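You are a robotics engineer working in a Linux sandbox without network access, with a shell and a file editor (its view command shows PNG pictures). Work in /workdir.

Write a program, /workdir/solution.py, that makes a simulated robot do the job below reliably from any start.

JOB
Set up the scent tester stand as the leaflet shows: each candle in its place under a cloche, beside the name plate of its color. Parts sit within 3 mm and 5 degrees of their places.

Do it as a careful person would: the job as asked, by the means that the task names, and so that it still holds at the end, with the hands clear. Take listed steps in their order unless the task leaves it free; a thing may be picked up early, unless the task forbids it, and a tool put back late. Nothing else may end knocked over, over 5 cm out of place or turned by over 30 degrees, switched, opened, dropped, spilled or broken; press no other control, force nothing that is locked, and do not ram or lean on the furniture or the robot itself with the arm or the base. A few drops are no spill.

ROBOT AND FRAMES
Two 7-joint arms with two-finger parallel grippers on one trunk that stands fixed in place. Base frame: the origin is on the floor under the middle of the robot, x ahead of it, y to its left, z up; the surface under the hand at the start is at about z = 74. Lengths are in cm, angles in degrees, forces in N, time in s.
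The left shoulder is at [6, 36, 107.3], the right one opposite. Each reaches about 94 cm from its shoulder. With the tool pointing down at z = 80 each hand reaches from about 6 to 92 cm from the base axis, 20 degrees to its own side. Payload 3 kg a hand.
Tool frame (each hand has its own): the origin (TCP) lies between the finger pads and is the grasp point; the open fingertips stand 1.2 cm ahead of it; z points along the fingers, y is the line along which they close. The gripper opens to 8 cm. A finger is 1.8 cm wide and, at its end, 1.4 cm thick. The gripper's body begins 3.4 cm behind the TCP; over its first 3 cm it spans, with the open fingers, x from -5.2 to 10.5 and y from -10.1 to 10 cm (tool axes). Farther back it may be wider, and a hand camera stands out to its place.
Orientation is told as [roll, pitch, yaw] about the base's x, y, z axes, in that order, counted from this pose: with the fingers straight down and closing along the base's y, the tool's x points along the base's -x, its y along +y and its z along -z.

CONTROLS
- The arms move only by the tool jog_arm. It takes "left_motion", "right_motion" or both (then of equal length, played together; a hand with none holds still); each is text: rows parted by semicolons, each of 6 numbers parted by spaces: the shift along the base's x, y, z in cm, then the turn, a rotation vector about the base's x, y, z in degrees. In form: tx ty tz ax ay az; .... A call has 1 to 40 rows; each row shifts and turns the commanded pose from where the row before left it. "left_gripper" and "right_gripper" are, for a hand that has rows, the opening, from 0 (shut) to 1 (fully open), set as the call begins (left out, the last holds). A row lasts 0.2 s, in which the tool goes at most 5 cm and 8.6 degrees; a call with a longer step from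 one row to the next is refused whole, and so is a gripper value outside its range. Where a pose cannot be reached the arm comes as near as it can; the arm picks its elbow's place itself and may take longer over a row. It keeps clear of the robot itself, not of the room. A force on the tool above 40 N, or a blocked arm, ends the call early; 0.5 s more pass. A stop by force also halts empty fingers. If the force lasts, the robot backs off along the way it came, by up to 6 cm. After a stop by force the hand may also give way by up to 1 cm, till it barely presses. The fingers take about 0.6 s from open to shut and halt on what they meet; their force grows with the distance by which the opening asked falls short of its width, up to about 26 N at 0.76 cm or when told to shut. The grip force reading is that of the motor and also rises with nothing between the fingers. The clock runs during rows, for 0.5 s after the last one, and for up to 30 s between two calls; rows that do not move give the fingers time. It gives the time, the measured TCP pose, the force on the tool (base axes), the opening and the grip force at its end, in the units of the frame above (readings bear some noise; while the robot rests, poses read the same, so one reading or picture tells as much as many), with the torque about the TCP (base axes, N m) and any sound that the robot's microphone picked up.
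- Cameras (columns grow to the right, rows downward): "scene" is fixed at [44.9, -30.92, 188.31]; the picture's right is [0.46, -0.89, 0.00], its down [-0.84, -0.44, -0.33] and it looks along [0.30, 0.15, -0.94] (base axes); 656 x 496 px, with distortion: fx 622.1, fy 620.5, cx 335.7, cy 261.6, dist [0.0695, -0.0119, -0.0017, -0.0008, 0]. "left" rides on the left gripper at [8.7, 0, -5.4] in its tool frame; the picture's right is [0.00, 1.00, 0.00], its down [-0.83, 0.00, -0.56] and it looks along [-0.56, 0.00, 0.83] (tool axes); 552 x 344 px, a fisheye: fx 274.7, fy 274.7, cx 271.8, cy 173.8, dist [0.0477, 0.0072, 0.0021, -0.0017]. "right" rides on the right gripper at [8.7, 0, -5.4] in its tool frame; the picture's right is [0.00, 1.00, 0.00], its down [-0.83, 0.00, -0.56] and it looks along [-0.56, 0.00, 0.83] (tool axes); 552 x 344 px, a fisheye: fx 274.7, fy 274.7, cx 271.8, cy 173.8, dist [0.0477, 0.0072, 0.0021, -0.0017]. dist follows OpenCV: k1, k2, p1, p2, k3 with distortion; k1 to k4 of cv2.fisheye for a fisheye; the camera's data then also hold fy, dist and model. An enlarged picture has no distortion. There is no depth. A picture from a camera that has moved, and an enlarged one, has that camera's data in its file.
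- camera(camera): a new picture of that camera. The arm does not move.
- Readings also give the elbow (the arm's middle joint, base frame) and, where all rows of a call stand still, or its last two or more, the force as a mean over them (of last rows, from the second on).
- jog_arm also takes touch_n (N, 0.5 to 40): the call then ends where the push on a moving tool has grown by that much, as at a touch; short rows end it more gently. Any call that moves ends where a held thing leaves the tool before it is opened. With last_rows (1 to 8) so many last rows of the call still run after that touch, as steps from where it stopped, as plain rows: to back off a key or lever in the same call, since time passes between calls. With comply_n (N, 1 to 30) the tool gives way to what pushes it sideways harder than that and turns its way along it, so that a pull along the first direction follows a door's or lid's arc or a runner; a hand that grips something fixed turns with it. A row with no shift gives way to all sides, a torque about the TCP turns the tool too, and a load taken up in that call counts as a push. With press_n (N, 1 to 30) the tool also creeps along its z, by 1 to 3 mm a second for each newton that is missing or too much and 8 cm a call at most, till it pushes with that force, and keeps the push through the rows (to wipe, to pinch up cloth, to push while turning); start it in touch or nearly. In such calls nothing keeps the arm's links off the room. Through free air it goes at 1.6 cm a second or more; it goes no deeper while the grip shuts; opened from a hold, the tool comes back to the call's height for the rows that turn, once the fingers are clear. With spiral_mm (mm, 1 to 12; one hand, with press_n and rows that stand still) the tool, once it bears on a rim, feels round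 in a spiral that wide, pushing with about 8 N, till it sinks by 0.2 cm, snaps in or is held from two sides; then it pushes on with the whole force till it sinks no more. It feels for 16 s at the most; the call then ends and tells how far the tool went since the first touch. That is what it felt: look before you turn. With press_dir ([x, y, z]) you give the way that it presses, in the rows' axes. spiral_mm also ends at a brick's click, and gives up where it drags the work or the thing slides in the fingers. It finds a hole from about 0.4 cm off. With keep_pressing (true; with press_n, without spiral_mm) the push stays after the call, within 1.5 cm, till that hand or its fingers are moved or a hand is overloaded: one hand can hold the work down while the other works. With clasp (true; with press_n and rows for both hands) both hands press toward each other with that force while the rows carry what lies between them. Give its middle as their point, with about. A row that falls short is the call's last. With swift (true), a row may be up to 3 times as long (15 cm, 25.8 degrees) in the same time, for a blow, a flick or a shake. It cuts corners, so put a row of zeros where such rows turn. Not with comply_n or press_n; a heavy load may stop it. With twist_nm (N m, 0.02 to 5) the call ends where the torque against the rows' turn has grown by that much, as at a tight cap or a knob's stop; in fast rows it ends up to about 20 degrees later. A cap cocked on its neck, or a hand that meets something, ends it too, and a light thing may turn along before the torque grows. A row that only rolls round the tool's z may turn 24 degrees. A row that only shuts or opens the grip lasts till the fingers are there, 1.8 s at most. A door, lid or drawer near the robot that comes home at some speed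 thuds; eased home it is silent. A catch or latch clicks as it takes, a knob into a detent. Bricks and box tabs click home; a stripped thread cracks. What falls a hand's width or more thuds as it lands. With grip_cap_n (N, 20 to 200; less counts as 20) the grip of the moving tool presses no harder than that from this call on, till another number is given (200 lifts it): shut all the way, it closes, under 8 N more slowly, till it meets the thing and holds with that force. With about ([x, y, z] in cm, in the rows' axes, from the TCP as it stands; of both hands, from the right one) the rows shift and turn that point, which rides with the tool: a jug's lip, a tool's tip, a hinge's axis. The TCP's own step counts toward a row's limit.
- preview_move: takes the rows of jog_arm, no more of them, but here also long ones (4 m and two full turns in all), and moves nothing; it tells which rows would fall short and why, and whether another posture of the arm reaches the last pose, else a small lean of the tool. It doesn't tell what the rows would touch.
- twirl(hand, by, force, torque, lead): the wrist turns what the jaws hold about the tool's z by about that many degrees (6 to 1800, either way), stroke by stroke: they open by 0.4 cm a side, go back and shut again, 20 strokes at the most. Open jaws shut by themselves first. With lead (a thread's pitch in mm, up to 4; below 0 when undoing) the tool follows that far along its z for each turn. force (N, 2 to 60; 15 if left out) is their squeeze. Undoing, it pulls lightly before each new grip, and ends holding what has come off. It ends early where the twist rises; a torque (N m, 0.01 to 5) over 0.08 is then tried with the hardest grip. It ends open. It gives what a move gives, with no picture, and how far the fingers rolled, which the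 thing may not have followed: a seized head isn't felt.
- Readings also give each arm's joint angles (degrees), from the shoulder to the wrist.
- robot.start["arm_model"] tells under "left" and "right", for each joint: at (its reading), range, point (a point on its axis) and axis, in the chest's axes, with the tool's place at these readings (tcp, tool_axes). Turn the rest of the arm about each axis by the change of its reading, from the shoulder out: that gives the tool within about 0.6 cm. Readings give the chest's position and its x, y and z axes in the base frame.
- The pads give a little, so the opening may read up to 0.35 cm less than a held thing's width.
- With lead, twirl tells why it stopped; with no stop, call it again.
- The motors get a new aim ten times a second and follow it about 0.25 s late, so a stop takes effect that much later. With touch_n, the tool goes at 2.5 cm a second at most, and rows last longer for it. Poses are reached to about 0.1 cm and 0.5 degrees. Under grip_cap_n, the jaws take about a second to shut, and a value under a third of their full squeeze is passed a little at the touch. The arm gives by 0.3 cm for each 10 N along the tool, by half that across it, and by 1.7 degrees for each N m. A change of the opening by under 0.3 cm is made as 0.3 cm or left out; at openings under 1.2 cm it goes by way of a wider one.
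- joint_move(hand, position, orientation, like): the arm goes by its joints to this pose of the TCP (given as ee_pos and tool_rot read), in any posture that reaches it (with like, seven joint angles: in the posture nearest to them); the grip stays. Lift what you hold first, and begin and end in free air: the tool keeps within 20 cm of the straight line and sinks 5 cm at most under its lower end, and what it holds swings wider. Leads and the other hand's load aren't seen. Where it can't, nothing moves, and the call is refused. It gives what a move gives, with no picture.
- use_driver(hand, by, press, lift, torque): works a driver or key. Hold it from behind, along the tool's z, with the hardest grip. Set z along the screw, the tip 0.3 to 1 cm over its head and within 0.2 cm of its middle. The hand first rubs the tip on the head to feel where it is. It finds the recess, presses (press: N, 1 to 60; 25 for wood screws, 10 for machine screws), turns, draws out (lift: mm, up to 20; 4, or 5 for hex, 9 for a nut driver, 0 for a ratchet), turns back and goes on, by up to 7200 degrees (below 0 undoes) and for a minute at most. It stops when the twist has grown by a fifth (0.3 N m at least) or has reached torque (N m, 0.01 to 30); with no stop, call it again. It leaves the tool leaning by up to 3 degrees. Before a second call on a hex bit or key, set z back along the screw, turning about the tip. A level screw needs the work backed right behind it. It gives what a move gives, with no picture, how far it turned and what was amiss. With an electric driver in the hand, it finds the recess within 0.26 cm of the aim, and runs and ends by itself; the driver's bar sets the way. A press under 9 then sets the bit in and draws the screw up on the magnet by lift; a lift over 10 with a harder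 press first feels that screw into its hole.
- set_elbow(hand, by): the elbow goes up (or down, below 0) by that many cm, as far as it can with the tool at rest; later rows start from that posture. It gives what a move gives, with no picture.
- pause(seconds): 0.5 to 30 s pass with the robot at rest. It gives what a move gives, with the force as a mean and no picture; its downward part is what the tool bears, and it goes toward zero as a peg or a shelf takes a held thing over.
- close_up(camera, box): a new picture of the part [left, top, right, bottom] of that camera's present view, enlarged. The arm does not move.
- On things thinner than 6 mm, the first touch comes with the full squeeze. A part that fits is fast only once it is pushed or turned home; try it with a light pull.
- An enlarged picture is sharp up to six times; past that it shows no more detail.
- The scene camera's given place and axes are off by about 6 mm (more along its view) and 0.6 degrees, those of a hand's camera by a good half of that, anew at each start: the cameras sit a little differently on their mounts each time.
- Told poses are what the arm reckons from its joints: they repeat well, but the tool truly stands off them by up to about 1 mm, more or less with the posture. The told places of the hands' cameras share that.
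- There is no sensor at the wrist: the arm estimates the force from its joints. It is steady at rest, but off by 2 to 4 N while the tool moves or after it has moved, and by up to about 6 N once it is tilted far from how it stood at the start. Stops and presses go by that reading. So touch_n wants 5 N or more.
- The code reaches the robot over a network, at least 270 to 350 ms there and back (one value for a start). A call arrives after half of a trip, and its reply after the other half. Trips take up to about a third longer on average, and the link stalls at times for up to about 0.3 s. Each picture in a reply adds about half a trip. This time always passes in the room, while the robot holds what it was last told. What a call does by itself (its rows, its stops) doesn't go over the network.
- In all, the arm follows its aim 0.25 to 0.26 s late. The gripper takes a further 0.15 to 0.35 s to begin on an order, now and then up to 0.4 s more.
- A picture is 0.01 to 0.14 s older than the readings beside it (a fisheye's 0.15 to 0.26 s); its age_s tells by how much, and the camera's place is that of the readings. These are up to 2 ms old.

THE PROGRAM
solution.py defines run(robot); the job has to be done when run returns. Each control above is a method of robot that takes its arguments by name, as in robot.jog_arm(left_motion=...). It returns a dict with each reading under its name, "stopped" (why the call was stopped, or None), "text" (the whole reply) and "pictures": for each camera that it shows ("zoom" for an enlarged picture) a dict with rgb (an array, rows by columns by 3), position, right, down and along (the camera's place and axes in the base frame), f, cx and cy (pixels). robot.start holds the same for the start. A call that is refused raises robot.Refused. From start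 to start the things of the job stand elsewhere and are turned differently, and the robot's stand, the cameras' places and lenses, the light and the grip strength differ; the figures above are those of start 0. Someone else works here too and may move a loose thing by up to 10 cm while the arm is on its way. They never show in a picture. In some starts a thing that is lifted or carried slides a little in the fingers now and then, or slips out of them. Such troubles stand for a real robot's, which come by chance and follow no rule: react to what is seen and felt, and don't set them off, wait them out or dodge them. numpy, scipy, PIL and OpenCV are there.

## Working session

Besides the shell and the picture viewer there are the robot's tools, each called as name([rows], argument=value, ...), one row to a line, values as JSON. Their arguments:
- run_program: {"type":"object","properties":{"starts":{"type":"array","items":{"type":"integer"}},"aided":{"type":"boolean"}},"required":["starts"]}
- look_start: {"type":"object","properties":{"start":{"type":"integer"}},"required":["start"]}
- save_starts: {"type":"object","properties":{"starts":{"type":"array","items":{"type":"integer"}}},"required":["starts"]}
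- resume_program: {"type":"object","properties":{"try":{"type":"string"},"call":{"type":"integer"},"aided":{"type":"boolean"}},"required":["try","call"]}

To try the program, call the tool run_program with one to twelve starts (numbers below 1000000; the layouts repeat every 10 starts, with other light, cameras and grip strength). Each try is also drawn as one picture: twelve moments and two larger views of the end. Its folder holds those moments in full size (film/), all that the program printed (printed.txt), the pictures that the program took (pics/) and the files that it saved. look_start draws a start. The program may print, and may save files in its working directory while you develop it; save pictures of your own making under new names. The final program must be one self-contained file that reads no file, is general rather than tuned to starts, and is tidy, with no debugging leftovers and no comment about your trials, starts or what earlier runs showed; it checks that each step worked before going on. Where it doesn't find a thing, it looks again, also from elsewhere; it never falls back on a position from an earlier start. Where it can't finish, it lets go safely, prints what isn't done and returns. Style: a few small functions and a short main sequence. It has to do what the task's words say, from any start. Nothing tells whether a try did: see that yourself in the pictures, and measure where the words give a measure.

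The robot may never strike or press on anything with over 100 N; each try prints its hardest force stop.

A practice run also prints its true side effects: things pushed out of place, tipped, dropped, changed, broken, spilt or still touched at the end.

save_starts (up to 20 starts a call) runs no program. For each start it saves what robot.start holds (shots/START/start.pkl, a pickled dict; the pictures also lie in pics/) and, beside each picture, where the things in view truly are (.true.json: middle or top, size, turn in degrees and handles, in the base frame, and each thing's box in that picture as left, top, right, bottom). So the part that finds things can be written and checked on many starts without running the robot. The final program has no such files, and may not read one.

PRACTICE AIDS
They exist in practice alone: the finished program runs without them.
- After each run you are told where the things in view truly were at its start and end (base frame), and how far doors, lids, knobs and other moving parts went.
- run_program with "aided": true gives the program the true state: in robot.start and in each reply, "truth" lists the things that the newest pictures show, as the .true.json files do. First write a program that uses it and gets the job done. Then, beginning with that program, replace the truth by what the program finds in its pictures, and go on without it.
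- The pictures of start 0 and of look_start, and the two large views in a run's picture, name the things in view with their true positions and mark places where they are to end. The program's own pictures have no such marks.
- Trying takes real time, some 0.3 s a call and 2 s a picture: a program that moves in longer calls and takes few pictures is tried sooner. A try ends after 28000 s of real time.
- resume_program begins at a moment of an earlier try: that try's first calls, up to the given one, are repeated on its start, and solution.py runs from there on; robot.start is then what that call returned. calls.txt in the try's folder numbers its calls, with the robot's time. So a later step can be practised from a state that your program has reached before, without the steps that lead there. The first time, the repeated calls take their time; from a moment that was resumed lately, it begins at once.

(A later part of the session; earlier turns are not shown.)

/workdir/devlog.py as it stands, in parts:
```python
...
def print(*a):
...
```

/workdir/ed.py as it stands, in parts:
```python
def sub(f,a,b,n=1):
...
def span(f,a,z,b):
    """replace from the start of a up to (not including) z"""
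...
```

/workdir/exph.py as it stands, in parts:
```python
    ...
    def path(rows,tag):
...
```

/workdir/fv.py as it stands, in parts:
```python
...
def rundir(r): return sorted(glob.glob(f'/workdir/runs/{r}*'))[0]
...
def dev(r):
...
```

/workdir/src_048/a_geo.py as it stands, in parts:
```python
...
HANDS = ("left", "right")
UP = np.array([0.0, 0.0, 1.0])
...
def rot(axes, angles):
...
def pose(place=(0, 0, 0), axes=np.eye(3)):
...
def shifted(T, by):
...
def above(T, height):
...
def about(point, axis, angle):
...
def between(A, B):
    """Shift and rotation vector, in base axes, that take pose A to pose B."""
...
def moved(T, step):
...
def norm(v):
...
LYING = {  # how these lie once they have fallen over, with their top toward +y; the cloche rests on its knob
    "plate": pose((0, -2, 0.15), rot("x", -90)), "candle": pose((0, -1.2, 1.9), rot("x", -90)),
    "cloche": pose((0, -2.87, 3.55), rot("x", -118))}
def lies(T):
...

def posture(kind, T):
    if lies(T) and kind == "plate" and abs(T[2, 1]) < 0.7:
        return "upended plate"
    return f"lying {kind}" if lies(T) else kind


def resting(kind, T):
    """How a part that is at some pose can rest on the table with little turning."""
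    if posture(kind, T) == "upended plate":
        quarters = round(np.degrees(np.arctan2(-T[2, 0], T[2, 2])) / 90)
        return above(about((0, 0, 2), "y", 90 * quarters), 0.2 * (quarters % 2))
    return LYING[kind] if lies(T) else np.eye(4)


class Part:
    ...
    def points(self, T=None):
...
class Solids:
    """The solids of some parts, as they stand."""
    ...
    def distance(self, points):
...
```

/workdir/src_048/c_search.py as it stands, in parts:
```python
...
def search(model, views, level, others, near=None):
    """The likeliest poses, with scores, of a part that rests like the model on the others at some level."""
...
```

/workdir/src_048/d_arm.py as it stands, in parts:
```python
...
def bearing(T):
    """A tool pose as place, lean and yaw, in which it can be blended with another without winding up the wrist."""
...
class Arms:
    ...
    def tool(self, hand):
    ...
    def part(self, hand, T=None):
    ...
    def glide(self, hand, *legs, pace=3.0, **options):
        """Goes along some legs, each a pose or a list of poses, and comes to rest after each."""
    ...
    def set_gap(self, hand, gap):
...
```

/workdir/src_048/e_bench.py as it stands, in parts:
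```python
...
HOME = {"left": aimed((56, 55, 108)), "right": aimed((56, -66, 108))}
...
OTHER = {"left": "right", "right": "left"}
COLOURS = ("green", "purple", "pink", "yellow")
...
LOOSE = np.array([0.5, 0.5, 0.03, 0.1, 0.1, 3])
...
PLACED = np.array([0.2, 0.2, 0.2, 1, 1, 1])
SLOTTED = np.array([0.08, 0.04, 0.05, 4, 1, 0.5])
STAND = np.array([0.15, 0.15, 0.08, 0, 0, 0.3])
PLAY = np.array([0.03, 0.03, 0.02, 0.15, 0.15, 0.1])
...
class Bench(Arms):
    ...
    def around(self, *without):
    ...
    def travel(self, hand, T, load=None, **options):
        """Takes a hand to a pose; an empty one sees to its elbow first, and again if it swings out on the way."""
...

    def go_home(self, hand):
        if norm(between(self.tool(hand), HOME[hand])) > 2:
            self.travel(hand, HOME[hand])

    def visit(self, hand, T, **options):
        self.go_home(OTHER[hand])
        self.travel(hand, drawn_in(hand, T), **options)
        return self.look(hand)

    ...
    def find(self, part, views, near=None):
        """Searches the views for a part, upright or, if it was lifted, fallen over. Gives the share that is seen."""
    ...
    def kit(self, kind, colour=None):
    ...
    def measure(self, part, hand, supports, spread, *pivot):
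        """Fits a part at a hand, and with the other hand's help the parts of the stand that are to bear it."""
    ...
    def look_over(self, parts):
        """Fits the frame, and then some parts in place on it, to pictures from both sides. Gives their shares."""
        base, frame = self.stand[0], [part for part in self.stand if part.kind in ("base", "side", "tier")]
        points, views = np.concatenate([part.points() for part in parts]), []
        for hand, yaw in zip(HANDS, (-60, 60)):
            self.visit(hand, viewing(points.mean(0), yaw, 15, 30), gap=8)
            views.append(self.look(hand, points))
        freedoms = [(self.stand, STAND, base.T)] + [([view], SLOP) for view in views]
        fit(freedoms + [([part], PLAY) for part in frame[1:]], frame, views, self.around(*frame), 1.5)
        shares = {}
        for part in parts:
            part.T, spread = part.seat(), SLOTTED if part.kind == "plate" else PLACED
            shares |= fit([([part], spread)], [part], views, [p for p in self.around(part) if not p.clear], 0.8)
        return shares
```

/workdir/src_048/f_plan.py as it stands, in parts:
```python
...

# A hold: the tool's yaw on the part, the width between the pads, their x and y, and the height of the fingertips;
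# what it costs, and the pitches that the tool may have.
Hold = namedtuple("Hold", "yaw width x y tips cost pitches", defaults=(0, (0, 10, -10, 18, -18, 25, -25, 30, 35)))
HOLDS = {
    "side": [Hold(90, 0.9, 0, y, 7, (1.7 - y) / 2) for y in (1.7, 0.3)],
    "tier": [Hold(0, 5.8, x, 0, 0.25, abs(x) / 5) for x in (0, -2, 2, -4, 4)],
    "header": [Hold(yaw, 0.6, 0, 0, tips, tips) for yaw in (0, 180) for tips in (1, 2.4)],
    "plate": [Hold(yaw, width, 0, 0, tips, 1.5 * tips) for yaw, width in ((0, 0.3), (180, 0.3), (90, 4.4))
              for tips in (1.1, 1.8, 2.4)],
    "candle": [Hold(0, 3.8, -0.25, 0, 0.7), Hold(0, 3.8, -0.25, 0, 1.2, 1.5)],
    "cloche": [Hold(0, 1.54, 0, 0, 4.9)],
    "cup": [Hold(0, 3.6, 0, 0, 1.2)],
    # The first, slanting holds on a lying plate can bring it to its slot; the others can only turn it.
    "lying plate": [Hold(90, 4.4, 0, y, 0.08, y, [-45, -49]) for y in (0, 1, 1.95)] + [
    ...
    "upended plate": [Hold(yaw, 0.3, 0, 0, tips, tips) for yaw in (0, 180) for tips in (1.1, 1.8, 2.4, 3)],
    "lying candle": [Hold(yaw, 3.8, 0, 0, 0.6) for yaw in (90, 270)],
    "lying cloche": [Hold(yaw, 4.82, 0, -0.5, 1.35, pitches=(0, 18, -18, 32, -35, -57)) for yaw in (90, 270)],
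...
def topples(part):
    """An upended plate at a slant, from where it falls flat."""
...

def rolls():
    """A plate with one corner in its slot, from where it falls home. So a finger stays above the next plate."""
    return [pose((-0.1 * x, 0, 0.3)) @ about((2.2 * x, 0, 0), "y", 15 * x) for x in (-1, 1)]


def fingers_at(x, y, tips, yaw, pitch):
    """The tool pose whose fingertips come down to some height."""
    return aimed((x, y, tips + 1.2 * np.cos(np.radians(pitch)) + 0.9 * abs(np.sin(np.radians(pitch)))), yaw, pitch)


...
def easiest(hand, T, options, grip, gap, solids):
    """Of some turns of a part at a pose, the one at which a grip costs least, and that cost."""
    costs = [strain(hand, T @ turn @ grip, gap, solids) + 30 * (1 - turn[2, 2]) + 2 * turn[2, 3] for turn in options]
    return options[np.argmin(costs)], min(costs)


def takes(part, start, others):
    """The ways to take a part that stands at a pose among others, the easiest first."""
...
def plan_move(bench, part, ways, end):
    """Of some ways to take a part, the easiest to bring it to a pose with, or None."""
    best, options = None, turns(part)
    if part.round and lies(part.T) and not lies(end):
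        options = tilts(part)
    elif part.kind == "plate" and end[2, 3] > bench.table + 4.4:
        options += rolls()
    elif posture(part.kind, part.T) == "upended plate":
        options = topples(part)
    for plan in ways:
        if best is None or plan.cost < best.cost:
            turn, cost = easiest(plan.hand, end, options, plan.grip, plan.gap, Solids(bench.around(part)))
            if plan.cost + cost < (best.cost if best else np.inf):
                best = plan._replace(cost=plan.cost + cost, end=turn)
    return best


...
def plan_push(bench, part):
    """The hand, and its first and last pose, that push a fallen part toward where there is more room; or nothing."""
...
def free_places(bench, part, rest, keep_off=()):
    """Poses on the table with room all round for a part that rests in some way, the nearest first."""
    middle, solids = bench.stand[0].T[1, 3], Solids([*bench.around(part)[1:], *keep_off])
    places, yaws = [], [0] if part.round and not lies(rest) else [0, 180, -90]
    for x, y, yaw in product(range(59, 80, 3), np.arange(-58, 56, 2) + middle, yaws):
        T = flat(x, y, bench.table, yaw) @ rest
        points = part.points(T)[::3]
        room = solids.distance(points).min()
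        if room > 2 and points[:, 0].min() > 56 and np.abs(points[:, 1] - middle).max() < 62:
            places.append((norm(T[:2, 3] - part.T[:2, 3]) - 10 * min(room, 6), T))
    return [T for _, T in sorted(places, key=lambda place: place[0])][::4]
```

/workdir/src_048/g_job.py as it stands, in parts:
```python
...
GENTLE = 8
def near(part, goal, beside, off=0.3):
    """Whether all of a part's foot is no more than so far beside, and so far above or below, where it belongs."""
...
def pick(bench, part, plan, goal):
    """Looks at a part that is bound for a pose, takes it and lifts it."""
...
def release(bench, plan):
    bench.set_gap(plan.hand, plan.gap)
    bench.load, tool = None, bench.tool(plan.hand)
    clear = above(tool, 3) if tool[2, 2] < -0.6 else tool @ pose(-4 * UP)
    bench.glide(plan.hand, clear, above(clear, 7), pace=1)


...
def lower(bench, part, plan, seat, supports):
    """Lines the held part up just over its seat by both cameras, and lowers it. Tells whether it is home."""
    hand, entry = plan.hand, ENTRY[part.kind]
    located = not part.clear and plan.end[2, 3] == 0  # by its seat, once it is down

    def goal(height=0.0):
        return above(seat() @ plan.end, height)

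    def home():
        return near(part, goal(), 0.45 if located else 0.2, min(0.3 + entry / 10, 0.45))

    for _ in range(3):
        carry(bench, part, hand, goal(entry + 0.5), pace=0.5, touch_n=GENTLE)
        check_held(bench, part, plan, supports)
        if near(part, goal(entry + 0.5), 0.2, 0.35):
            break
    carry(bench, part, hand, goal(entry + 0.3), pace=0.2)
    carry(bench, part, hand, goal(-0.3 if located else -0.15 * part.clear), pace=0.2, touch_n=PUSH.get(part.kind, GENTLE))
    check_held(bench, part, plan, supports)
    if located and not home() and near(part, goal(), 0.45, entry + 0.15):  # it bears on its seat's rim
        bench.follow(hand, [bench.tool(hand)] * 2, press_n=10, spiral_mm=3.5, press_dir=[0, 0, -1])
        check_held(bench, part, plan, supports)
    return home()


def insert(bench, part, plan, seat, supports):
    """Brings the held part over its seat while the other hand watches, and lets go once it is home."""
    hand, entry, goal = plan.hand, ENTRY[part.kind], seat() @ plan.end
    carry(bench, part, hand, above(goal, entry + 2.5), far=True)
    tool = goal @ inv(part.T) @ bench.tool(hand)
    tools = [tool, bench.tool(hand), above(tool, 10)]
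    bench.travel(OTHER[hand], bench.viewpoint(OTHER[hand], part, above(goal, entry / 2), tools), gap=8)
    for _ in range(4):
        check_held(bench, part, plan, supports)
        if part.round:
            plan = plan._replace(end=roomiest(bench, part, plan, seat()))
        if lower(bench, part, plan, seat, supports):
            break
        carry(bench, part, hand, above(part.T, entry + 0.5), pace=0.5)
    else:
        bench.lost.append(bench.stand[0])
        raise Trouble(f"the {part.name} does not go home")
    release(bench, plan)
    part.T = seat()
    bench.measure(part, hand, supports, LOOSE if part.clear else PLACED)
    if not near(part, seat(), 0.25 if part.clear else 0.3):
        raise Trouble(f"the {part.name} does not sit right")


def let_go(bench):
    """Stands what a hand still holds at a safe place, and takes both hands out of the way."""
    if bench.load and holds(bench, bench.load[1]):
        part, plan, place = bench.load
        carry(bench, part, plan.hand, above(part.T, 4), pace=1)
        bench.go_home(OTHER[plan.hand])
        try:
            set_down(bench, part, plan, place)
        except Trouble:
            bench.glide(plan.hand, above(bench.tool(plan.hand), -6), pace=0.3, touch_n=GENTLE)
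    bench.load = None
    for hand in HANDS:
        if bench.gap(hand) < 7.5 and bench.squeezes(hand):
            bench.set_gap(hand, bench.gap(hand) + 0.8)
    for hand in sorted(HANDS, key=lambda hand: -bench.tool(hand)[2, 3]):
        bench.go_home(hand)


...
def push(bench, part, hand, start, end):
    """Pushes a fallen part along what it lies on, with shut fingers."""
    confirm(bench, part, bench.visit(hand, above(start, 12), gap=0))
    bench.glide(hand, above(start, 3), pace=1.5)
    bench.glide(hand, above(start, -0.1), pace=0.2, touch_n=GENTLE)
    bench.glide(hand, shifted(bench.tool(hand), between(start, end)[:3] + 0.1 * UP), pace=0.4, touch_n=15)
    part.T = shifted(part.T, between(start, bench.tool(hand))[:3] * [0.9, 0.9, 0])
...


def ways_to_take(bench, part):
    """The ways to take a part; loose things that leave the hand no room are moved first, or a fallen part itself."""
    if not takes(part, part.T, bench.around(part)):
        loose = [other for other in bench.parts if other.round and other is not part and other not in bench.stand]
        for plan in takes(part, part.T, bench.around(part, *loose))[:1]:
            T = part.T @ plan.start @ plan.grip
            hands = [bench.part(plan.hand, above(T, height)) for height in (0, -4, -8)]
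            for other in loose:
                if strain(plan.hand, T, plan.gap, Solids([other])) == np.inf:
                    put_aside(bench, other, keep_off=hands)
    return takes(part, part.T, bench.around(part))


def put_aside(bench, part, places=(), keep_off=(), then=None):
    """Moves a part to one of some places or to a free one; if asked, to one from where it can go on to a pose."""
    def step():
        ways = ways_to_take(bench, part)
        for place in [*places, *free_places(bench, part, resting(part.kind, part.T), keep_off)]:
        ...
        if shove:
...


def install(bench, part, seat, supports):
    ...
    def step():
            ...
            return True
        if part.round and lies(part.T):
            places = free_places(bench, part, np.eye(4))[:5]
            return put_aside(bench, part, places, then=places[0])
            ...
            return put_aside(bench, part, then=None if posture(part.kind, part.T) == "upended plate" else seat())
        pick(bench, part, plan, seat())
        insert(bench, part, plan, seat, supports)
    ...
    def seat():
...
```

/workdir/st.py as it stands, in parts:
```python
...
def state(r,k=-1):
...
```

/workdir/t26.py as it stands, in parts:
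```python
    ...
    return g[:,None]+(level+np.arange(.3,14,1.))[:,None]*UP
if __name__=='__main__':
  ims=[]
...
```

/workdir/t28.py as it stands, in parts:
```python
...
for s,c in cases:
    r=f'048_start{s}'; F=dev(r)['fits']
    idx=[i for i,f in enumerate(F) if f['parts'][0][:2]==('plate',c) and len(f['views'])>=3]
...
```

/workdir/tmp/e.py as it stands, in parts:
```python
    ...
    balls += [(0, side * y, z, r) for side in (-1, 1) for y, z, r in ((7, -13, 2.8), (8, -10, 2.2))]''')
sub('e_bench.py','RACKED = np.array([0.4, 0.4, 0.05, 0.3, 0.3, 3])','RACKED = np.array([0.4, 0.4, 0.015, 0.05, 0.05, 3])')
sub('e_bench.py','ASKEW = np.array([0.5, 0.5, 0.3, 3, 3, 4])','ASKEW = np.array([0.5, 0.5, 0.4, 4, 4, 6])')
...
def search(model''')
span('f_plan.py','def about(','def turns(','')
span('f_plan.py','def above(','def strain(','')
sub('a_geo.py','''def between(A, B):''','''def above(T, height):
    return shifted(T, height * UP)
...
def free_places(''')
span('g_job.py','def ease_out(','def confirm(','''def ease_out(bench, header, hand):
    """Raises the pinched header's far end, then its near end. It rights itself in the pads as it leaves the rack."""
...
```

View /workdir/tmp/a.png

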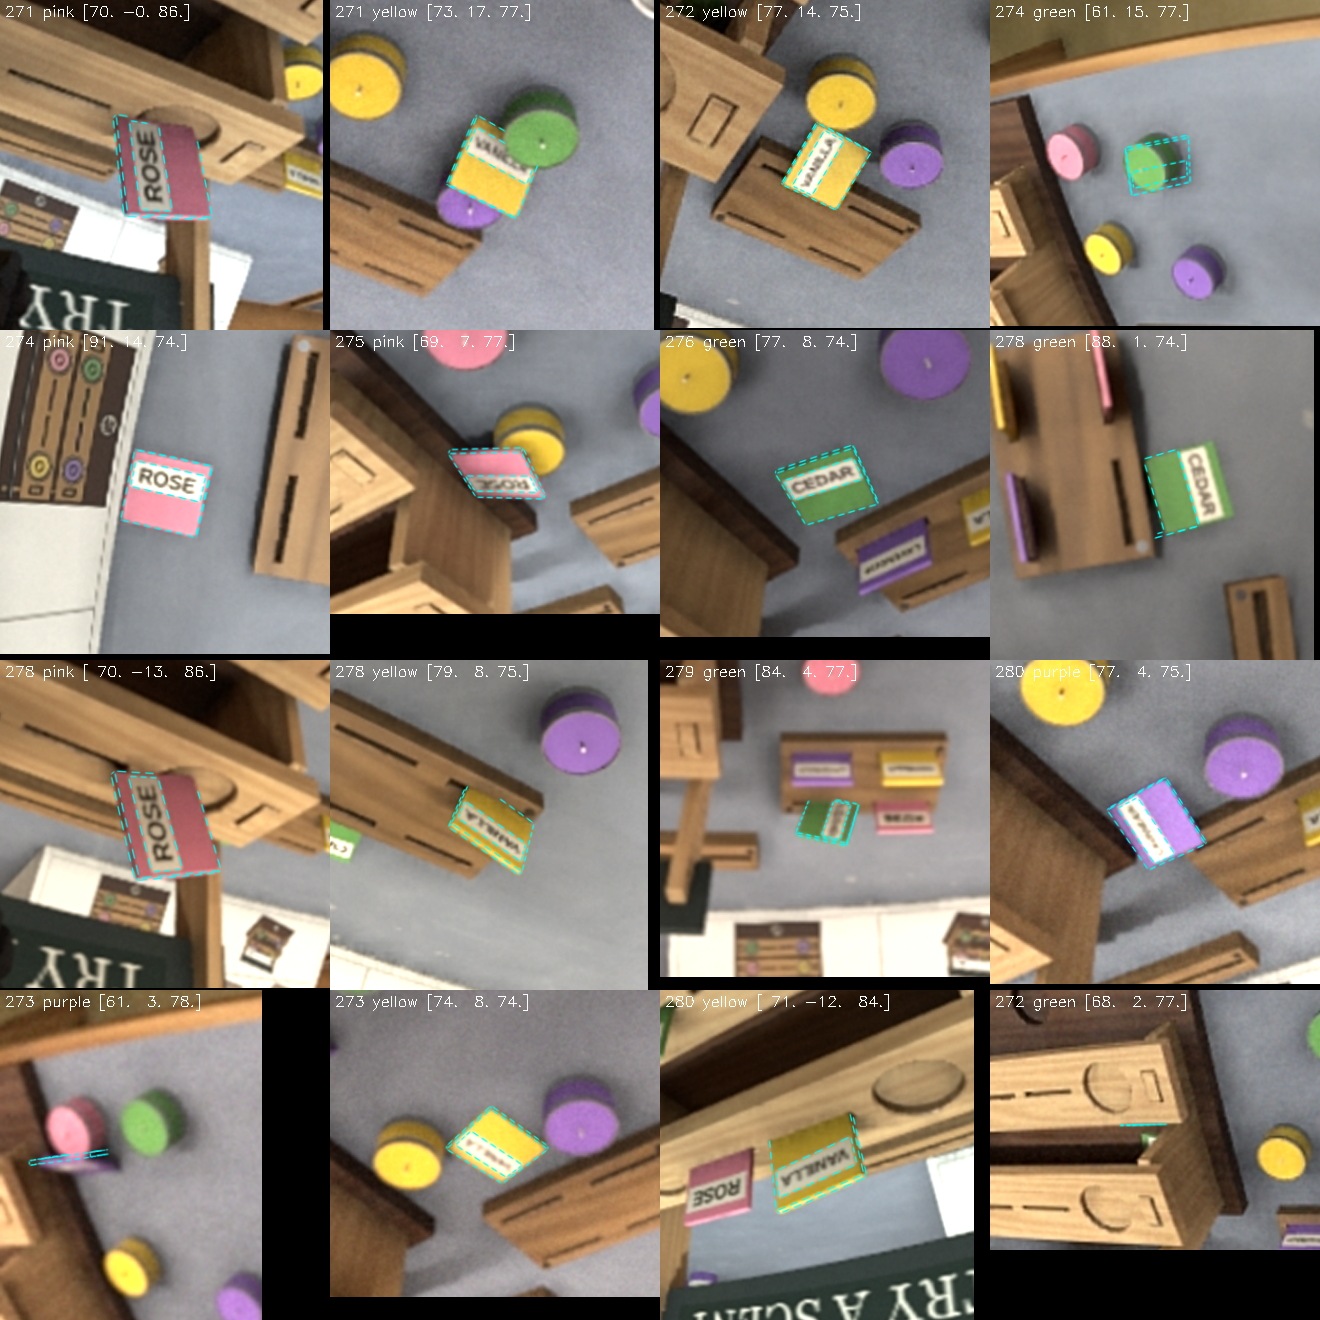

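```bash
cd /workdir; for f in runs/03[2368]_start*/log.txt runs/044_start*/log.txt; do awk -v f=$(echo $f | cut -d/ -f2) '/Trying again: the .* is not (in the fingers|at the)/{t=$0; getl=1} /FOUND|not finished/{ if(getl){sub(/Trying again: the /,"",t); s=$0; sub(/\] \[.*\] dT/,"] dT",s); sub(/\] \[[0-9., ]*\]?$/,"]",s); gsub(/ +/," ",s); sub(/dT=.*tilt/,"tilt",s); print f, substr(t,1,22), "|", substr(s,1,95); getl=0} }' $f; done
```

```text
032_start201 cloche is not in the f |  #461 FOUND cloche [ 64.27 -1.82 79.58 0.68 0.25 -89.42] tilt=0
032_start201 cloche is not in the f |  #509 FOUND cloche [ 63.98 -1.66 79.26 0.69 0.24 -89.79] tilt=0
032_start207 pink plate is not in t |  #269 FOUND pink plate [ 70.39 -22.05 84.62 2.48 2.34 -90.4 ]
033_start213 pink candle is not in  |  #345 FOUND pink candle [ 60.33 2.53 74.28 1.48 0.58 -89.94] tilt=0
033_start213 cloche is not in the f |  #407 FOUND cloche [ 64.83 -32.19 73.88 -0.01 0.01 -89.25] tilt=0
033_start216 header is not in the f |  #89 FOUND header [ 91.02 -9.06 74.44 0.16 -0.09 -90.04] tilt=0
036_start231 yellow plate is not in |  #338 FOUND yellow plate [ 71.47 -7.26 84.58 -89.79 0.44 -80.68] tilt=90
038_start243 yellow plate is not in |  #288 FOUND yellow plate [ 70.74 -12.71 83.64 0.13 0.05 -90.66] tilt=1
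038_start244 tier is not in the fin |  #134 FOUND tier [76.27 22.63 73.88 0.03 0.01 3.68] tilt=0
038_start249 header is not in the f |  #103 FOUND header [ 88.54 -14.3 74.42 0.06 -0. -90.06] tilt=113
044_start251 tier is not in the fin |  #158 FOUND tier [81.92 43.35 73.95 -0.06 -0.05 32.83] tilt=0
044_start254 green plate is not in  |  #214 FOUND green plate [ 86.34 5.18 74.69 27.24 -2.95 -92.34] tilt=0
044_start254 green plate is not in  |  #260 FOUND green plate [ 85.39 6.3 73.63 -17.61 -7.83 -94.55] tilt=66
```

```bash
cd /workdir; sed -n '/install yellow plate/,$p' runs/048_start280/log.txt | grep -E "measure|Trying|FOUND|^plan yellow plate ->\[ *7[01]\.[0-9]+ +-1|jog" | cut -c1-215 | sed -n '1,26p'; echo; sed -n '/install purple plate/,/install pink/p' runs/048_start272/log.txt | grep -E "measure|Trying|FOUND" | cut -c1-215 | tail -7
```

```text
plan yellow plate ->[ 70.6  -11.55  83.76] left cost 9.09 (90.0, 4.4, 0.0, 0.0, 2.4, 3.6) tool0 [ 79.42  12.03  78.38   0.01 -17.98   0.75] tool1 [ 70.6  -10.58  88.32 -15.33 -17.68   2.09] 0.3s
  #421 f251 measure yellow plate at [ 79.52  11.95  78.68   0.    -0.19 -90.21] moved [ 0.06 -0.03  0.18 -0.19 -0.   -0.21] sh 0.78 gap 4.35 dT=[ 0.22 -0.15  0.08] dyaw=-0.2 tilt=0
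Trying again: INJ yellow plate u=0.50 at [71.  5. 84.].
  #437 FOUND yellow plate [ 70.9    6.77  76.22  66.28  88.35 -27.56] [0.25, 0.27, 0.41, 0.33, 0.56, 0.5, 0.27, 0.29, 0.32, 0.37, 0.56, 0.49, 0.55, 0.56, 0.64] dT=[ 0.07 -0.13  0.05] dyaw=-24.6 tilt=90
  #445 f273 measure yellow plate at [ 70.91   6.46  80.08  28.35  88.12 -65.04] moved [ 0.08 -0.24  0.12 -0.36 -0.07 -0.  ] sh 0.72 gap 0.26 dT=[ 0.1  -0.44 -0.07] dyaw=-59.0 tilt=90
  #447 f274 measure yellow plate at [70.53 19.69 81.   88.05 78.1  -2.17] moved [ 0.02 -0.07 -0.14 -0.26  0.1  -0.19] sh 0.81 gap 0.26 dT=[ 0.12 -0.51 -0.09] dyaw=-9.2 tilt=91
  #462 FOUND yellow plate [  68.49   20.09   74.16  -89.57   -0.17 -179.93] [0.19, 0.19, 0.19, 0.2, 0.17, 0.2, 0.55, 0.4, 0.67, 0.38, 0.67, 0.55, 0.46, 0.46, 0.68, 0.55, 0.4, 0.45, 0.54, 0.5, 0.53] dT=[ 0.1  -0.11  
plan yellow plate ->[ 70.6  -11.55  83.76] right cost 10.47 (90.0, 4.4, 0.0, 1.0, 0.08, 1.0) tool0 [ 68.5   17.1   75.58  -0.2   48.57 -90.  ] tool1 [ 69.2  -10.79  87.53 -16.43 -40.09   5.36] 0.1s
  #473 f298 measure yellow plate at [ 68.14  20.04  77.97 -89.21  -0.56 179.79] moved [-0.1   0.07 -0.01  0.11  0.22 -0.49] sh 0.77 gap 4.29 dT=[-0.16 -0.16 -0.1 ] dyaw=-0.2 tilt=90
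  #478 f299 measure yellow plate at [ 70.43 -11.6   87.8   -0.45 -14.68 -90.13] moved [-0.1  -0.04 -0.12  0.16  0.53 -0.12] sh 0.82 0.68 0.70 gap 4.29 dT=[ 0.05 -0.09  0.14] dyaw=-0.1 tilt=15
  #481 f300 measure yellow plate at [ 70.6  -11.44  85.9    0.45 -15.06 -90.23] moved [ 0.01  0.02 -0.02  0.23 -0.1   0.17] sh 0.82 0.71 0.71 gap 4.29 dT=[-0.02 -0.02  0.13] dyaw=-0.2 tilt=15
  #485 f301 measure yellow plate at [ 70.65 -11.48  84.54   0.53 -14.83 -90.38] moved [ 0.05  0.01  0.02 -0.07 -0.46 -0.06] sh 0.81 0.69 0.71 gap 4.29 dT=[ 0.03 -0.07  0.17] dyaw=-0.4 tilt=15
  #489 f302 measure yellow plate at [ 70.59 -11.27  84.15   0.73  -1.09 -90.67] moved [-0.01  0.19  0.37 -1.24 -0.73 -0.37] sh 0.56 0.66 0.73 gap 5.19 dT=[0.06 0.06 0.15] dyaw=-0.7 tilt=8
Trying again: the yellow plate does not sit right.
  #500 FOUND yellow plate [ 70.38 -11.65  83.99  -2.77  -8.11 -91.21] [0.45, 0.01, 0.36, 0.54, 0.01, 0.55, 0.55, 0.54, 0.47, 0.44, 0.45, 0.45, 0.51, 0.46] dT=[-0.02 -0.07 -0.04] dyaw=-1.2 tilt=8
Trying again: there was no room to take the yellow plate.
  #520 FOUND yellow plate [ 70.41 -11.67  84.    -2.16  -7.66 -90.11] [0.53, 0.01, 0.34, 0.54, 0.01, 0.53, 0.54, 0.53, 0.44, 0.43, 0.47, 0.44, 0.53, 0.53, 0.6, 0.56, 0.5, 0.48, 0.48, 0.53, 0.45, 0.43] dT=[-0.02 -0.1
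Trying again: there was no room to take the yellow plate.
  #543 FOUND yellow plate [ 70.39 -11.68  84.01  -2.2   -7.92 -90.68] [0.52, 0.01, 0.35, 0.54, 0.01, 0.57, 0.54, 0.52, 0.46, 0.45, 0.44, 0.44, 0.53, 0.54, 0.57, 0.54, 0.46, 0.46, 0.58, 0.55, 0.42, 0.39] dT=[-0.03 -0
Trying again: there was no room to take the yellow plate.
  #566 FOUND yellow plate [ 70.38 -11.68  84.02  -2.57  -7.83 -90.22] [0.52, 0.01, 0.35, 0.54, 0.01, 0.53, 0.54, 0.53, 0.46, 0.4, 0.44, 0.46, 0.5, 0.45, 0.6, 0.57, 0.46, 0.48, 0.49, 0.45, 0.43, 0.38] dT=[-0.03 -0.11
Trying again: there was no room to take the yellow plate.
  #589 FOUND yellow plate [ 70.37 -11.7   84.01  -2.79  -8.18 -90.29] [0.54, 0.01, 0.35, 0.53, 0.01, 0.54, 0.55, 0.54, 0.48, 0.45, 0.4, 0.44, 0.46, 0.51, 0.59, 0.55, 0.51, 0.45, 0.59, 0.55, 0.54, 0.45] dT=[-0.03 -0.
Trying again: there was no room to take the yellow plate.
  #602 FOUND yellow plate [ 70.55 -11.76  83.97   0.94  -8.44 -92.41] [0.55, 0.01, 0.36, 0.54, 0.01, 0.52, 0.55, 0.5, 0.48, 0.47, 0.56, 0.53, 0.43, 0.42] dT=[ 0.03 -0.16 -0.05] dyaw=-2.4 tilt=8
Trying again: there was no room to take the yellow plate.

  #336 f206 measure purple plate at [ 67.94  22.9   78.95 -90.71  -0.73  -1.22] moved [-0.05  0.27 -0.17 -0.81 -0.69 -0.9 ] sh 0.68 gap 4.3 dT=[-0.02  0.4  -0.07] dyaw=-1.2 tilt=90
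  #353 FOUND purple plate [ 67.93  22.43  74.13 -89.35   0.02   0.74] [0.65, 0.13, 0.65, 0.65, 0.14, 0.65, 0.6, 0.57] dT=[-0.1   0.13  0.06] dyaw=-0.3 tilt=90
  #360 f222 measure purple plate at [ 67.8   22.49  78.17 -90.97   0.5    1.07] moved [-0.08  0.09  0.07 -0.07  0.15  0.33] sh 0.73 gap 4.32 dT=[-0.14  0.18  0.04] dyaw=0.1 tilt=90
  #365 f223 measure purple plate at [ 64.    -6.55  83.05   1.16  14.73 -89.86] moved [ 0.01 -0.07  0.01  0.05 -0.51 -0.08] sh 0.82 0.71 0.68 gap 4.32 dT=[0.06 0.04 0.09] dyaw=0.1 tilt=15
  #368 f224 measure purple plate at [ 63.96  -6.49  81.12   1.14  14.94 -89.72] moved [-0.   -0.03  0.03 -0.28 -0.15  0.13] sh 0.83 0.67 0.68 gap 4.32 dT=[0.03 0.09 0.15] dyaw=0.3 tilt=15
  #372 f225 measure purple plate at [ 64.04  -6.53  79.89   0.57  14.96 -90.46] moved [ 0.02 -0.02 -0.   -0.24 -0.11 -0.16] sh 0.83 0.66 0.73 gap 4.32 dT=[0.02 0.05 0.13] dyaw=0.5 tilt=15
  #376 f226 measure purple plate at [ 63.99  -6.59  79.16   1.29   1.96 -88.32] moved [-0.06 -0.05  0.12  1.93 -0.86  1.87] sh 0.56 0.79 0.73 gap 5.21 dT=[-0.06  0.04 -0.04] dyaw=1.7 tilt=10
```

```bash
cd /workdir; for f in runs/047*/log.txt runs/048*/log.txt; do grep -E "measure .* plate" $f | awk -v f=$(echo $f | cut -d/ -f2) '{ if (prev ~ /gap 4\.[23]/ && prev ~ /tilt=1[3-7]/ && $0 ~ /gap 5/) { a=prev; b=$0; sub(/.*measure/,"",a); sub(/moved.*dT/,"dT",a); sub(/.*plate at/,"",b); sub(/moved.*sh/,"sh",b); gsub(/ +/," ",a); gsub(/ +/," ",b); print f, a; print "      ->", b}; prev=$0}'; done
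```

```text
047_start257  yellow plate at [ 70.89 -16.45 84.58 0.15 -15.11 -91.47] dT=[0.09 0.07 0.11] dyaw=0.5 tilt=15
      ->  [ 70.84 -16.27 83.78 -0.02 0.02 -91.1 ] sh 0.76 0.64 0.71 gap 5.15 dT=[0.04 0.03 0.08] dyaw=-0.1 tilt=0
048_start272  purple plate at [ 64.04 -6.53 79.89 0.57 14.96 -90.46] dT=[0.02 0.05 0.13] dyaw=0.5 tilt=15
      ->  [ 63.99 -6.59 79.16 1.29 1.96 -88.32] sh 0.56 0.79 0.73 gap 5.21 dT=[-0.06 0.04 -0.04] dyaw=1.7 tilt=10
048_start276  yellow plate at [ 70.81 -6.44 84.56 0.05 -14.92 -90.14] dT=[ 0.01 -0.03 -0. ] dyaw=-0.1 tilt=15
      ->  [ 70.74 -6.34 83.75 -0.36 0.28 -90.29] sh 0.72 0.61 0.73 gap 5.21 dT=[0.06 0.05 0.05] dyaw=-0.3 tilt=0
048_start280  yellow plate at [ 70.65 -11.48 84.54 0.53 -14.83 -90.38] dT=[ 0.03 -0.07 0.17] dyaw=-0.4 tilt=15
      ->  [ 70.59 -11.27 84.15 0.73 -1.09 -90.67] sh 0.56 0.66 0.73 gap 5.19 dT=[0.06 0.06 0.15] dyaw=-0.7 tilt=8
```

```bash
cd /workdir; cat > t29.py <<'E'
import glob,re,sys
for f in sorted(sum((glob.glob(f'runs/{r}*/log.txt') for r in sys.argv[1:]),[])):
    prev=None; plan=None
    for l in open(f):
        if l.startswith('plan') and 'plate' in l: plan=l
        m=re.search(r'measure (\w+) plate at \[(.*?)\].* sh (.*) gap (\S+)(.*)',l)
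        if not m: continue
        p=[float(x) for x in m[2].split()]
        if prev and float(m[4])>4.8 and abs(prev[0][4])>6: print(f[5:17],m[1],re.search(r'(left|right).*?\)',plan)[0],'|',prev[0][2],prev[0][4],prev[1][5].strip(),'->',p[2],m[3],m[5].strip())
        prev=(p,m)
E
python t29.py 047 048; grep -E "measure (yellow|purple) plate" runs/048_start27[45]/log.txt | tail -5 | cut -c1-220
```

```text
047_start257 yellow left cost 9.15 (90.0, 4.4, 0.0, 0.0, 2.4, 3.6) | 84.58 -15.11 dT=[0.09 0.07 0.11] dyaw=0.5 tilt=15 -> 83.78 0.76 0.64 0.71 dT=[0.04 0.03 0.08] dyaw=-0.1 tilt=0
048_start272 purple left cost 8.16 (90.0, 4.4, 0.0, 1.0, 0.08, 1.0) | 79.89 14.96 dT=[0.02 0.05 0.13] dyaw=0.5 tilt=15 -> 79.16 0.56 0.79 0.73 dT=[-0.06  0.04 -0.04] dyaw=1.7 tilt=10
048_start276 yellow right cost 10.44 (90.0, 4.4, 0.0, 1.95, 0.08, 1.95) | 84.56 -14.92 dT=[ 0.01 -0.03 -0.  ] dyaw=-0.1 tilt=15 -> 83.75 0.72 0.61 0.73 dT=[0.06 0.05 0.05] dyaw=-0.3 tilt=0
048_start280 yellow right cost 10.47 (90.0, 4.4, 0.0, 1.0, 0.08, 1.0) | 84.54 -14.83 dT=[ 0.03 -0.07  0.17] dyaw=-0.4 tilt=15 -> 84.15 0.56 0.66 0.73 dT=[0.06 0.06 0.15] dyaw=-0.7 tilt=8
runs/048_start275/log.txt:  #678 f467 measure yellow plate at [ 66.12  26.13  78.15 -90.33  -0.18 -28.29] moved [-0.09 -0.07  0.04 -0.03  0.21  0.56] sh 0.78 gap 4.29 dT=[-0.13  0.09  0.04] dyaw=-0.3 tilt=90
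runs/048_start275/log.txt:  #683 f468 measure yellow plate at [ 70.67  -6.05  86.84   0.69  -0.87 -90.07] moved [ 0.03 -0.03 -0.01 -0.37 -0.11  0.2 ] sh 0.86 0.63 0.72 gap 4.29 dT=[-0.06  0.18 -0.06] dyaw=-0.1 tilt=1
runs/048_start275/log.txt:  #686 f469 measure yellow plate at [ 70.67  -6.04  84.96   0.33   0.07 -89.84] moved [-0.01 -0.04  0.01  0.15 -0.33  0.14] sh 0.86 0.63 0.71 gap 4.29 dT=[-0.04  0.05 -0.04] dyaw=0.2 tilt=0
runs/048_start275/log.txt:  #690 f470 measure yellow plate at [ 70.65  -6.04  83.69  -0.23   0.1  -90.48] moved [ 0.02 -0.03  0.01 -0.04  0.56 -0.12] sh 0.79 0.68 0.82 gap 4.29 dT=[ 0.05  0.06 -0.01] dyaw=0.5 tilt=1
runs/048_start275/log.txt:  #694 f471 measure yellow plate at [ 70.58  -6.03  83.66   0.39  -0.11 -90.41] moved [-0.04  0.07  0.02 -0.21 -0.38 -0.2 ] sh 0.77 0.18 0.71 gap 5.21 dT=[-0.04  0.07 -0.04] dyaw=-0.4 tilt=1
```

```bash
cd /workdir; cat ed.py
cat > tmp/e1.py <<'E'
from ed import *
sub('a_geo', '''def posture(kind, T):
    if lies(T) and kind == "plate" and abs(T[2, 1]) < 0.7:
        return "upended plate"
    return f"lying {kind}" if lies(T) else kind
''', '''def upended(kind, T):
    return kind == "plate" and lies(T) and abs(T[2, 1]) < 0.7


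def posture(kind, T):
    if upended(kind, T):
        return "plate on its side" if abs(T[2, 0]) > -T[2, 2] else "plate on its head"
    return f"lying {kind}" if lies(T) else kind
''')
sub('a_geo', '''    if posture(kind, T) == "upended plate":
        quarters''', '''    if upended(kind, T):
        quarters''')
span('f_plan', '# A hold: the', 'HOLDS = {', '''# A hold: the tool's yaw on the part, the width between the pads, their x and y, and the height of the fingertips;
# what it costs, the pitches that the tool may have, and by how much less the fingers open to let go than to take.
Hold = namedtuple("Hold", "yaw width x y tips cost pitches snug",
                  defaults=(0, (0, 10, -10, 18, -18, 25, -25, 30, 35), 0))


def plate_holds(width, faces):
    """Holds on a plate that stands on an edge of some width: by its faces, or by its two upright edges."""
    return [Hold(yaw, 0.3, 0, 0, tips, 1 + tips ** 2 / 2) for yaw in (0, 180) for tips in faces] + [
        Hold(90, width, 0, 0, tips, 1 + tips ** 2 / 2, snug=0.4) for tips in (1.1, 1.8, 2.4, 2.7, 3, 3.4)]


''')
E
grep -n "def span" -A8 ed.py
```

```text
def sub(f,a,b,n=1):
    s=open('/workdir/src/'+f).read(); assert s.count(a)==n,(f,a,s.count(a)); open('/workdir/src/'+f,'w').write(s.replace(a,b))
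def span(f,a,z,b):
    """replace from the start of a up to (not including) z"""
    s=open('/workdir/src/'+f).read(); assert s.count(a)==1,(f,a,s.count(a)); i=s.index(a); j=s.index(z,i+1) if z else len(s); open('/workdir/src/'+f,'w').write(s[:i]+b+s[j:])
3:def span(f,a,z,b):
4-    """replace from the start of a up to (not including) z"""
5-    s=open('/workdir/src/'+f).read(); assert s.count(a)==1,(f,a,s.count(a)); i=s.index(a); j=s.index(z,i+1) if z else len(s); open('/workdir/src/'+f,'w').write(s[:i]+b+s[j:])
```

```bash
cd /workdir; cat > tmp/e1.py <<'E'
import sys; sys.path.insert(0,'/workdir')
from ed import *
sub('a_geo.py', '''def posture(kind, T):
    if lies(T) and kind == "plate" and abs(T[2, 1]) < 0.7:
        return "upended plate"
    return f"lying {kind}" if lies(T) else kind
''', '''def upended(kind, T):
    return kind == "plate" and lies(T) and abs(T[2, 1]) < 0.7


def posture(kind, T):
    if upended(kind, T):
        return "plate on its side" if abs(T[2, 0]) > -T[2, 2] else "plate on its head"
    return f"lying {kind}" if lies(T) else kind
''')
sub('a_geo.py', '''    if posture(kind, T) == "upended plate":
        quarters''', '''    if upended(kind, T):
        quarters''')
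span('f_plan.py', '# A hold: the', 'HOLDS = {', '''# A hold: the tool's yaw on the part, the width between the pads, their x and y, and the height of the fingertips;
# what it costs, the pitches that the tool may have, and by how much less the fingers open to let go than to take.
Hold = namedtuple("Hold", "yaw width x y tips cost pitches snug",
                  defaults=(0, (0, 10, -10, 18, -18, 25, -25, 30, 35), 0))


def plate_holds(width):
    """Holds on a plate that stands on an edge of some width: by its faces, or by its two upright edges."""
    by_faces = [Hold(yaw, 0.3, 0, 0, tips, 1 + tips ** 2 / 2) for yaw in (0, 180) for tips in (1.1, 1.8, 2.4, 3)]
    return by_faces + [Hold(90, width, 0, 0, tips, 1 + tips ** 2 / 2, snug=0.4) for tips in (1.1, 1.8, 2.4, 2.7, 3, 3.4)]


''')
span('f_plan.py', '    "plate": [Hold(yaw, width', '    "candle": [', '''    "plate": plate_holds(4.4), "plate on its head": plate_holds(4.4), "plate on its side": plate_holds(4),
''')
span('f_plan.py', '    # The first, slanting', '    "lying candle"', '''    # The first, slanting holds on a lying plate can stand it up; the others can only move and turn it.
    "lying plate": [Hold(90, 4.4, 0, y, 0.08, y, [-45, -49]) for y in (0, 1)] + [
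        Hold(yaw, 4.4 if yaw % 180 else 4, x, y, 0.08, abs(x + y)) for yaw in (0, 90, 180, 270) for off in (0, -1, 1, -2, 2)
        for x, y in [(0, off) if yaw % 180 else (off, 0)]],
''')
span('f_plan.py', 'def rolls():', 'def fingers_at', '''def rolls():
    """A plate that is in its slot with one corner raised, which makes room for a finger beside the next plate."""
    return [about((2.2 * x, 0, 0), "y", 7 * x) for x in (-1, 1)]


''')
sub('f_plan.py', '30 * (1 - turn[2, 2]) + 2 * turn[2, 3]', '30 * (1 - turn[2, 2]) + 4 * turn[2, 3]')
sub('f_plan.py', '''    elif posture(part.kind, part.T) == "upended plate":
        options = topples(part)
''','')
sub('f_plan.py', '''    elif part.kind == "plate" and end[2, 3] > bench.table + 4.4:
''','''    elif upended(part.kind, end):
        options = topples(part)
    elif part.kind == "plate" and end[2, 3] > bench.table + 4.4:
''')
sub('f_plan.py', '''            turn, cost = easiest(plan.hand, end, options, plan.grip, plan.gap, Solids(bench.around(part)))
''','''            gap = plan.gap - plan.hold.snug
            turn, cost = easiest(plan.hand, end, options, plan.grip, gap, Solids(bench.around(part)))
''')
sub('f_plan.py', '''[0] if part.round and not lies(rest) else [0, 180, -90]''','''[-90] if part.kind in LYING and not lies(rest) else [0, 180, -90]''')
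sub('g_job.py', '''    bench.set_gap(plan.hand, plan.gap)
    bench.load''','''    bench.set_gap(plan.hand, plan.gap - plan.hold.snug)
    bench.load''')
sub('g_job.py', '''    located = not part.clear and plan.end[2, 3] == 0  # by its seat, once it is down
''','')
sub('g_job.py', 'return near(part, goal(), 0.45 if located else 0.2, min(0.3 + entry / 10, 0.45))', 'return near(part, goal(), 0.2 if part.clear else 0.45, min(0.3 + entry / 10, 0.45))')
sub('g_job.py', 'goal(-0.3 if located else -0.15 * part.clear), pace=0.2', 'goal(-0.15 if part.clear else -0.3), pace=0.2')
sub('g_job.py', 'if located and not home() and near(part, goal(), 0.45, entry + 0.15):', 'if not part.clear and not home() and near(part, goal(), 0.45, entry + 0.15):')
sub('g_job.py', '''    bench.measure(part, hand, supports, LOOSE if part.clear else PLACED)
''','''    bench.measure(part, hand, supports, SEATED.get(part.kind, PLACED))
''')
sub('e_bench.py', '''SLOTTED = np.array([0.08, 0.04, 0.05, 4, 1, 0.5])
''','''SEATED = {"plate": np.array([0.1, 0.05, 0.12, 4, 3, 0.5]), "cloche": LOOSE}
''')
sub('e_bench.py', '''            part.T, spread = part.seat(), SLOTTED if part.kind == "plate" else PLACED
''','''            part.T, spread = part.seat(), SEATED["plate"] if part.kind == "plate" else PLACED
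''')
span('g_job.py', 'def ways_to_take', 'def put_aside', '''def ways_to_take(bench, part):
    """The ways to take a part. While there is none, the loose things that crowd it, or a hand at it, are moved."""
    ways = takes(part, part.T, bench.around(part))
    if ways:
        return ways
    loose = [other for other in bench.parts if other.round and other is not part and other not in bench.stand]
    hands = [bench.part(plan.hand, above(part.T @ plan.start @ plan.grip, -depth))
             for plan in takes(part, part.T, bench.around(part, *loose))[:1] for depth in (0, 4, 8)]
    room = {other: Solids([part, *hands[:1]]).distance(other.points()).min() for other in loose}
    for other in sorted(loose, key=room.get):
        if not ways and room[other] < 3 and takes(other, other.T, bench.around(other)):
            put_aside(bench, other, keep_off=hands)
            ways = takes(part, part.T, bench.around(part))
    return ways


''')
span('g_job.py', '        if part.round and lies(part.T):\n            places', '        pick(bench, part, plan, seat())', '''        if upended(part.kind, part.T):
            return put_aside(bench, part)
        if lies(part.T):
            places = free_places(bench, part, np.eye(4))[:5]
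            return put_aside(bench, part, places, then=places[0])
        plan = plan_move(bench, part, ways_to_take(bench, part), seat())
        if plan is None:
            return put_aside(bench, part, then=seat())
''')
span('g_job.py', '    bench.glide(hand, above(start, 3), pace=1.5)\n    bench.glide(hand, above(start, -0.1)', 'def ways_to_take', '''    if bench.glide(hand, above(start, 3), pace=1.5):
        bench.glide(hand, above(start, -0.1), pace=0.2, touch_n=GENTLE)
    if bench.tool(hand)[2, 3] < start[2, 3] + 0.5:
        bench.glide(hand, shifted(bench.tool(hand), between(start, end)[:3] + 0.1 * UP), pace=0.4, touch_n=15)
        part.T = shifted(part.T, between(start, bench.tool(hand))[:3] * [0.9, 0.9, 0])
    bench.glide(hand, above(bench.tool(hand), 6), pace=1)
    if Solids(bench.stand).distance(start[:3, 3]) < 6:
        bench.lost.append(bench.stand[0])  # it is light enough to have gone along


''')
span('e_bench.py', '    def go_home(self, hand):', '    def visit(', '''    def go_home(self, *hands):
        """Takes hands out of the way, one after the other. One that the other arm is in the way of waits its turn."""
        for hand in hands:
            if norm(between(self.tool(hand), HOME[hand])) > 2:
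                try:
                    self.travel(hand, HOME[hand])
                except Trouble:
                    if self.load:
                        raise
                    self.travel(OTHER[hand], HOME[OTHER[hand]])
                    self.travel(hand, HOME[hand])

''')
sub('g_job.py','''    for hand in sorted(HANDS, key=lambda hand: -bench.tool(hand)[2, 3]):
        bench.go_home(hand)
''','''    bench.go_home(*sorted(HANDS, key=lambda hand: -bench.tool(hand)[2, 3]))
''')
E
python tmp/e1.py; cat > t30.py <<'E'
# offline planning on the skipped-plate cases of run 048
from st import *
import re,time
cases=[(270,'purple'),(270,'yellow'),(271,'pink'),(271,'yellow'),(272,'yellow'),(274,'green'),(274,'pink'),(275,'pink'),(276,'green'),(277,'purple'),(278,'green'),(278,'pink'),(278,'yellow'),(279,'green'),(280,'purple'),(273,'purple'),(273,'yellow'),(280,'yellow')]
def case(s,c):
    r=f'048_start{s}'; txt=open(rundir(r)+'/log.txt').read()
    m=re.search(rf'=== step (\d+) install {c} plate call (\d+)',txt); ck=dev(r)['ck']
    k=max(i for i,x in enumerate(ck) if x['n']<=int(m[2])); b=state(r,k)
    seg=txt[m.start():]; seg=seg[:seg.index('SKIP')]; i=seg.find('there was no room')
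    f=[x for x in re.finditer(rf'FOUND {c} plate \[(.*?)\]',seg)]; f=[x for x in f if i<0 or x.start()<i][-1]
    v=[float(x) for x in f[1].split()]; p=b.kit('plate',c)[0]; p.T=pose(v[:3],rot('xyz',v[3:])); p.route=[p.T]
    for q in list(b.parts):
        if q.kind=='plate' and q is not p and q not in b.stand and COLOURS.index(q.colour)<COLOURS.index(c): b.parts.remove(q)
    return b,p
if __name__=='__main__':
  for s,c in cases:
    b,p=case(s,c); t=time.time(); ways=takes(p,p.T,b.around(p))
    loose=[o for o in b.parts if o.round and o not in b.stand]; w2=takes(p,p.T,b.around(p,*loose))
    f=lambda w:w and (len(w),w[0].hand,round(w[0].cost,1),w[0].hold[:5],bearing(p.T@w[0].grip).round()[3:])
    near_=[(o.name[:2],round(Solids([p]).distance(o.points()).min(),1),len(takes(o,o.T,b.around(o)))) for o in loose if Solids([p]).distance(o.points()).min()<3]
    print(s,c,posture('plate',p.T),p.T[:3,3].round(),'|',f(ways),'|',len(w2),near_,'push',not w2 and bool(lies(p.T) and (lambda:( [b.parts.remove(o) for o in loose], plan_push(b,p))[1])()))
E
python t30.py 2>&1 | sed 's/np.float64//g' | cut -c1-220
```

```text
270 purple lying plate [68. 16. 74.] | (133, 'left', (1.3), (0, 4, 0, 0, 0.08), array([1., 0., 0.])) | 151 [] push False
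270 yellow lying plate [68. 24. 74.] | (121, 'left', (1.0), (180, 4, 0, 0, 0.08), array([0., 0., 1.])) | 123 [] push False
271 pink plate on its side [70. -0. 86.] | (52, 'right', (4.9), (90, 4, 0, 0, 1.8), array([-12., -18.,   4.])) | 52 [] push False
271 yellow plate on its head [73. 17. 77.] | (24, 'left', (3.2), (90, 4.4, 0, 0, 1.1), array([-0., 21., -1.])) | 24 [('gr', (0.2), 30), ('pu', (0.1), 10)] push False
272 yellow lying plate [77. 14. 75.] | [] | 0 [('pu', (0.7), 22), ('ye', (1.3), 12)] push False
274 green plate on its head [79. -8. 79.] | [] | 0 [] push False
274 pink lying plate [91. 14. 74.] | [] | 0 [] push False
275 pink lying plate [69.  7. 77.] | [] | 0 [('ye', (0.1), 5)] push False
276 green lying plate [77.  8. 74.] | [] | 0 [] push False
277 purple lying plate [ 66. -15.  80.] | (12, 'left', (4.6), (180, 4, 2, 0, 0.08), array([ -1., -11., -21.])) | 12 [] push False
278 green lying plate [88.  1. 74.] | [] | 0 [] push False
278 pink plate on its side [ 70. -13.  86.] | (20, 'right', (7.2), (90, 4, 0, 0, 3), array([-19., -10.,   1.])) | 20 [] push False
278 yellow plate [79.  8. 75.] | (86, 'left', (2.5), (0, 0.3, 0, 0, 1.1), array([ -1.,   3., -91.])) | 86 [] push False
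279 green plate on its side [84.  4. 77.] | [] | 0 [] push False
280 purple lying plate [77.  4. 75.] | [] | 0 [('pu', (2.6), 23)] push False
273 purple plate [64.  2. 74.] | [] | 11 [('pi', (0.1), 25)] push False
273 yellow lying plate [74.  8. 74.] | (2, 'left', (4.2), (90, 4.4, 0, -2, 0.08), array([  1.,  -1., -78.])) | 3 [('pu', (1.6), 28), ('ye', (0.2), 18)] push False
280 yellow plate [ 70. -12.  84.] | (8, 'right', (9.1), (90, 4.4, 0, 0, 3.4), array([ -8., -15.,  -0.])) | 8 [] push False
```

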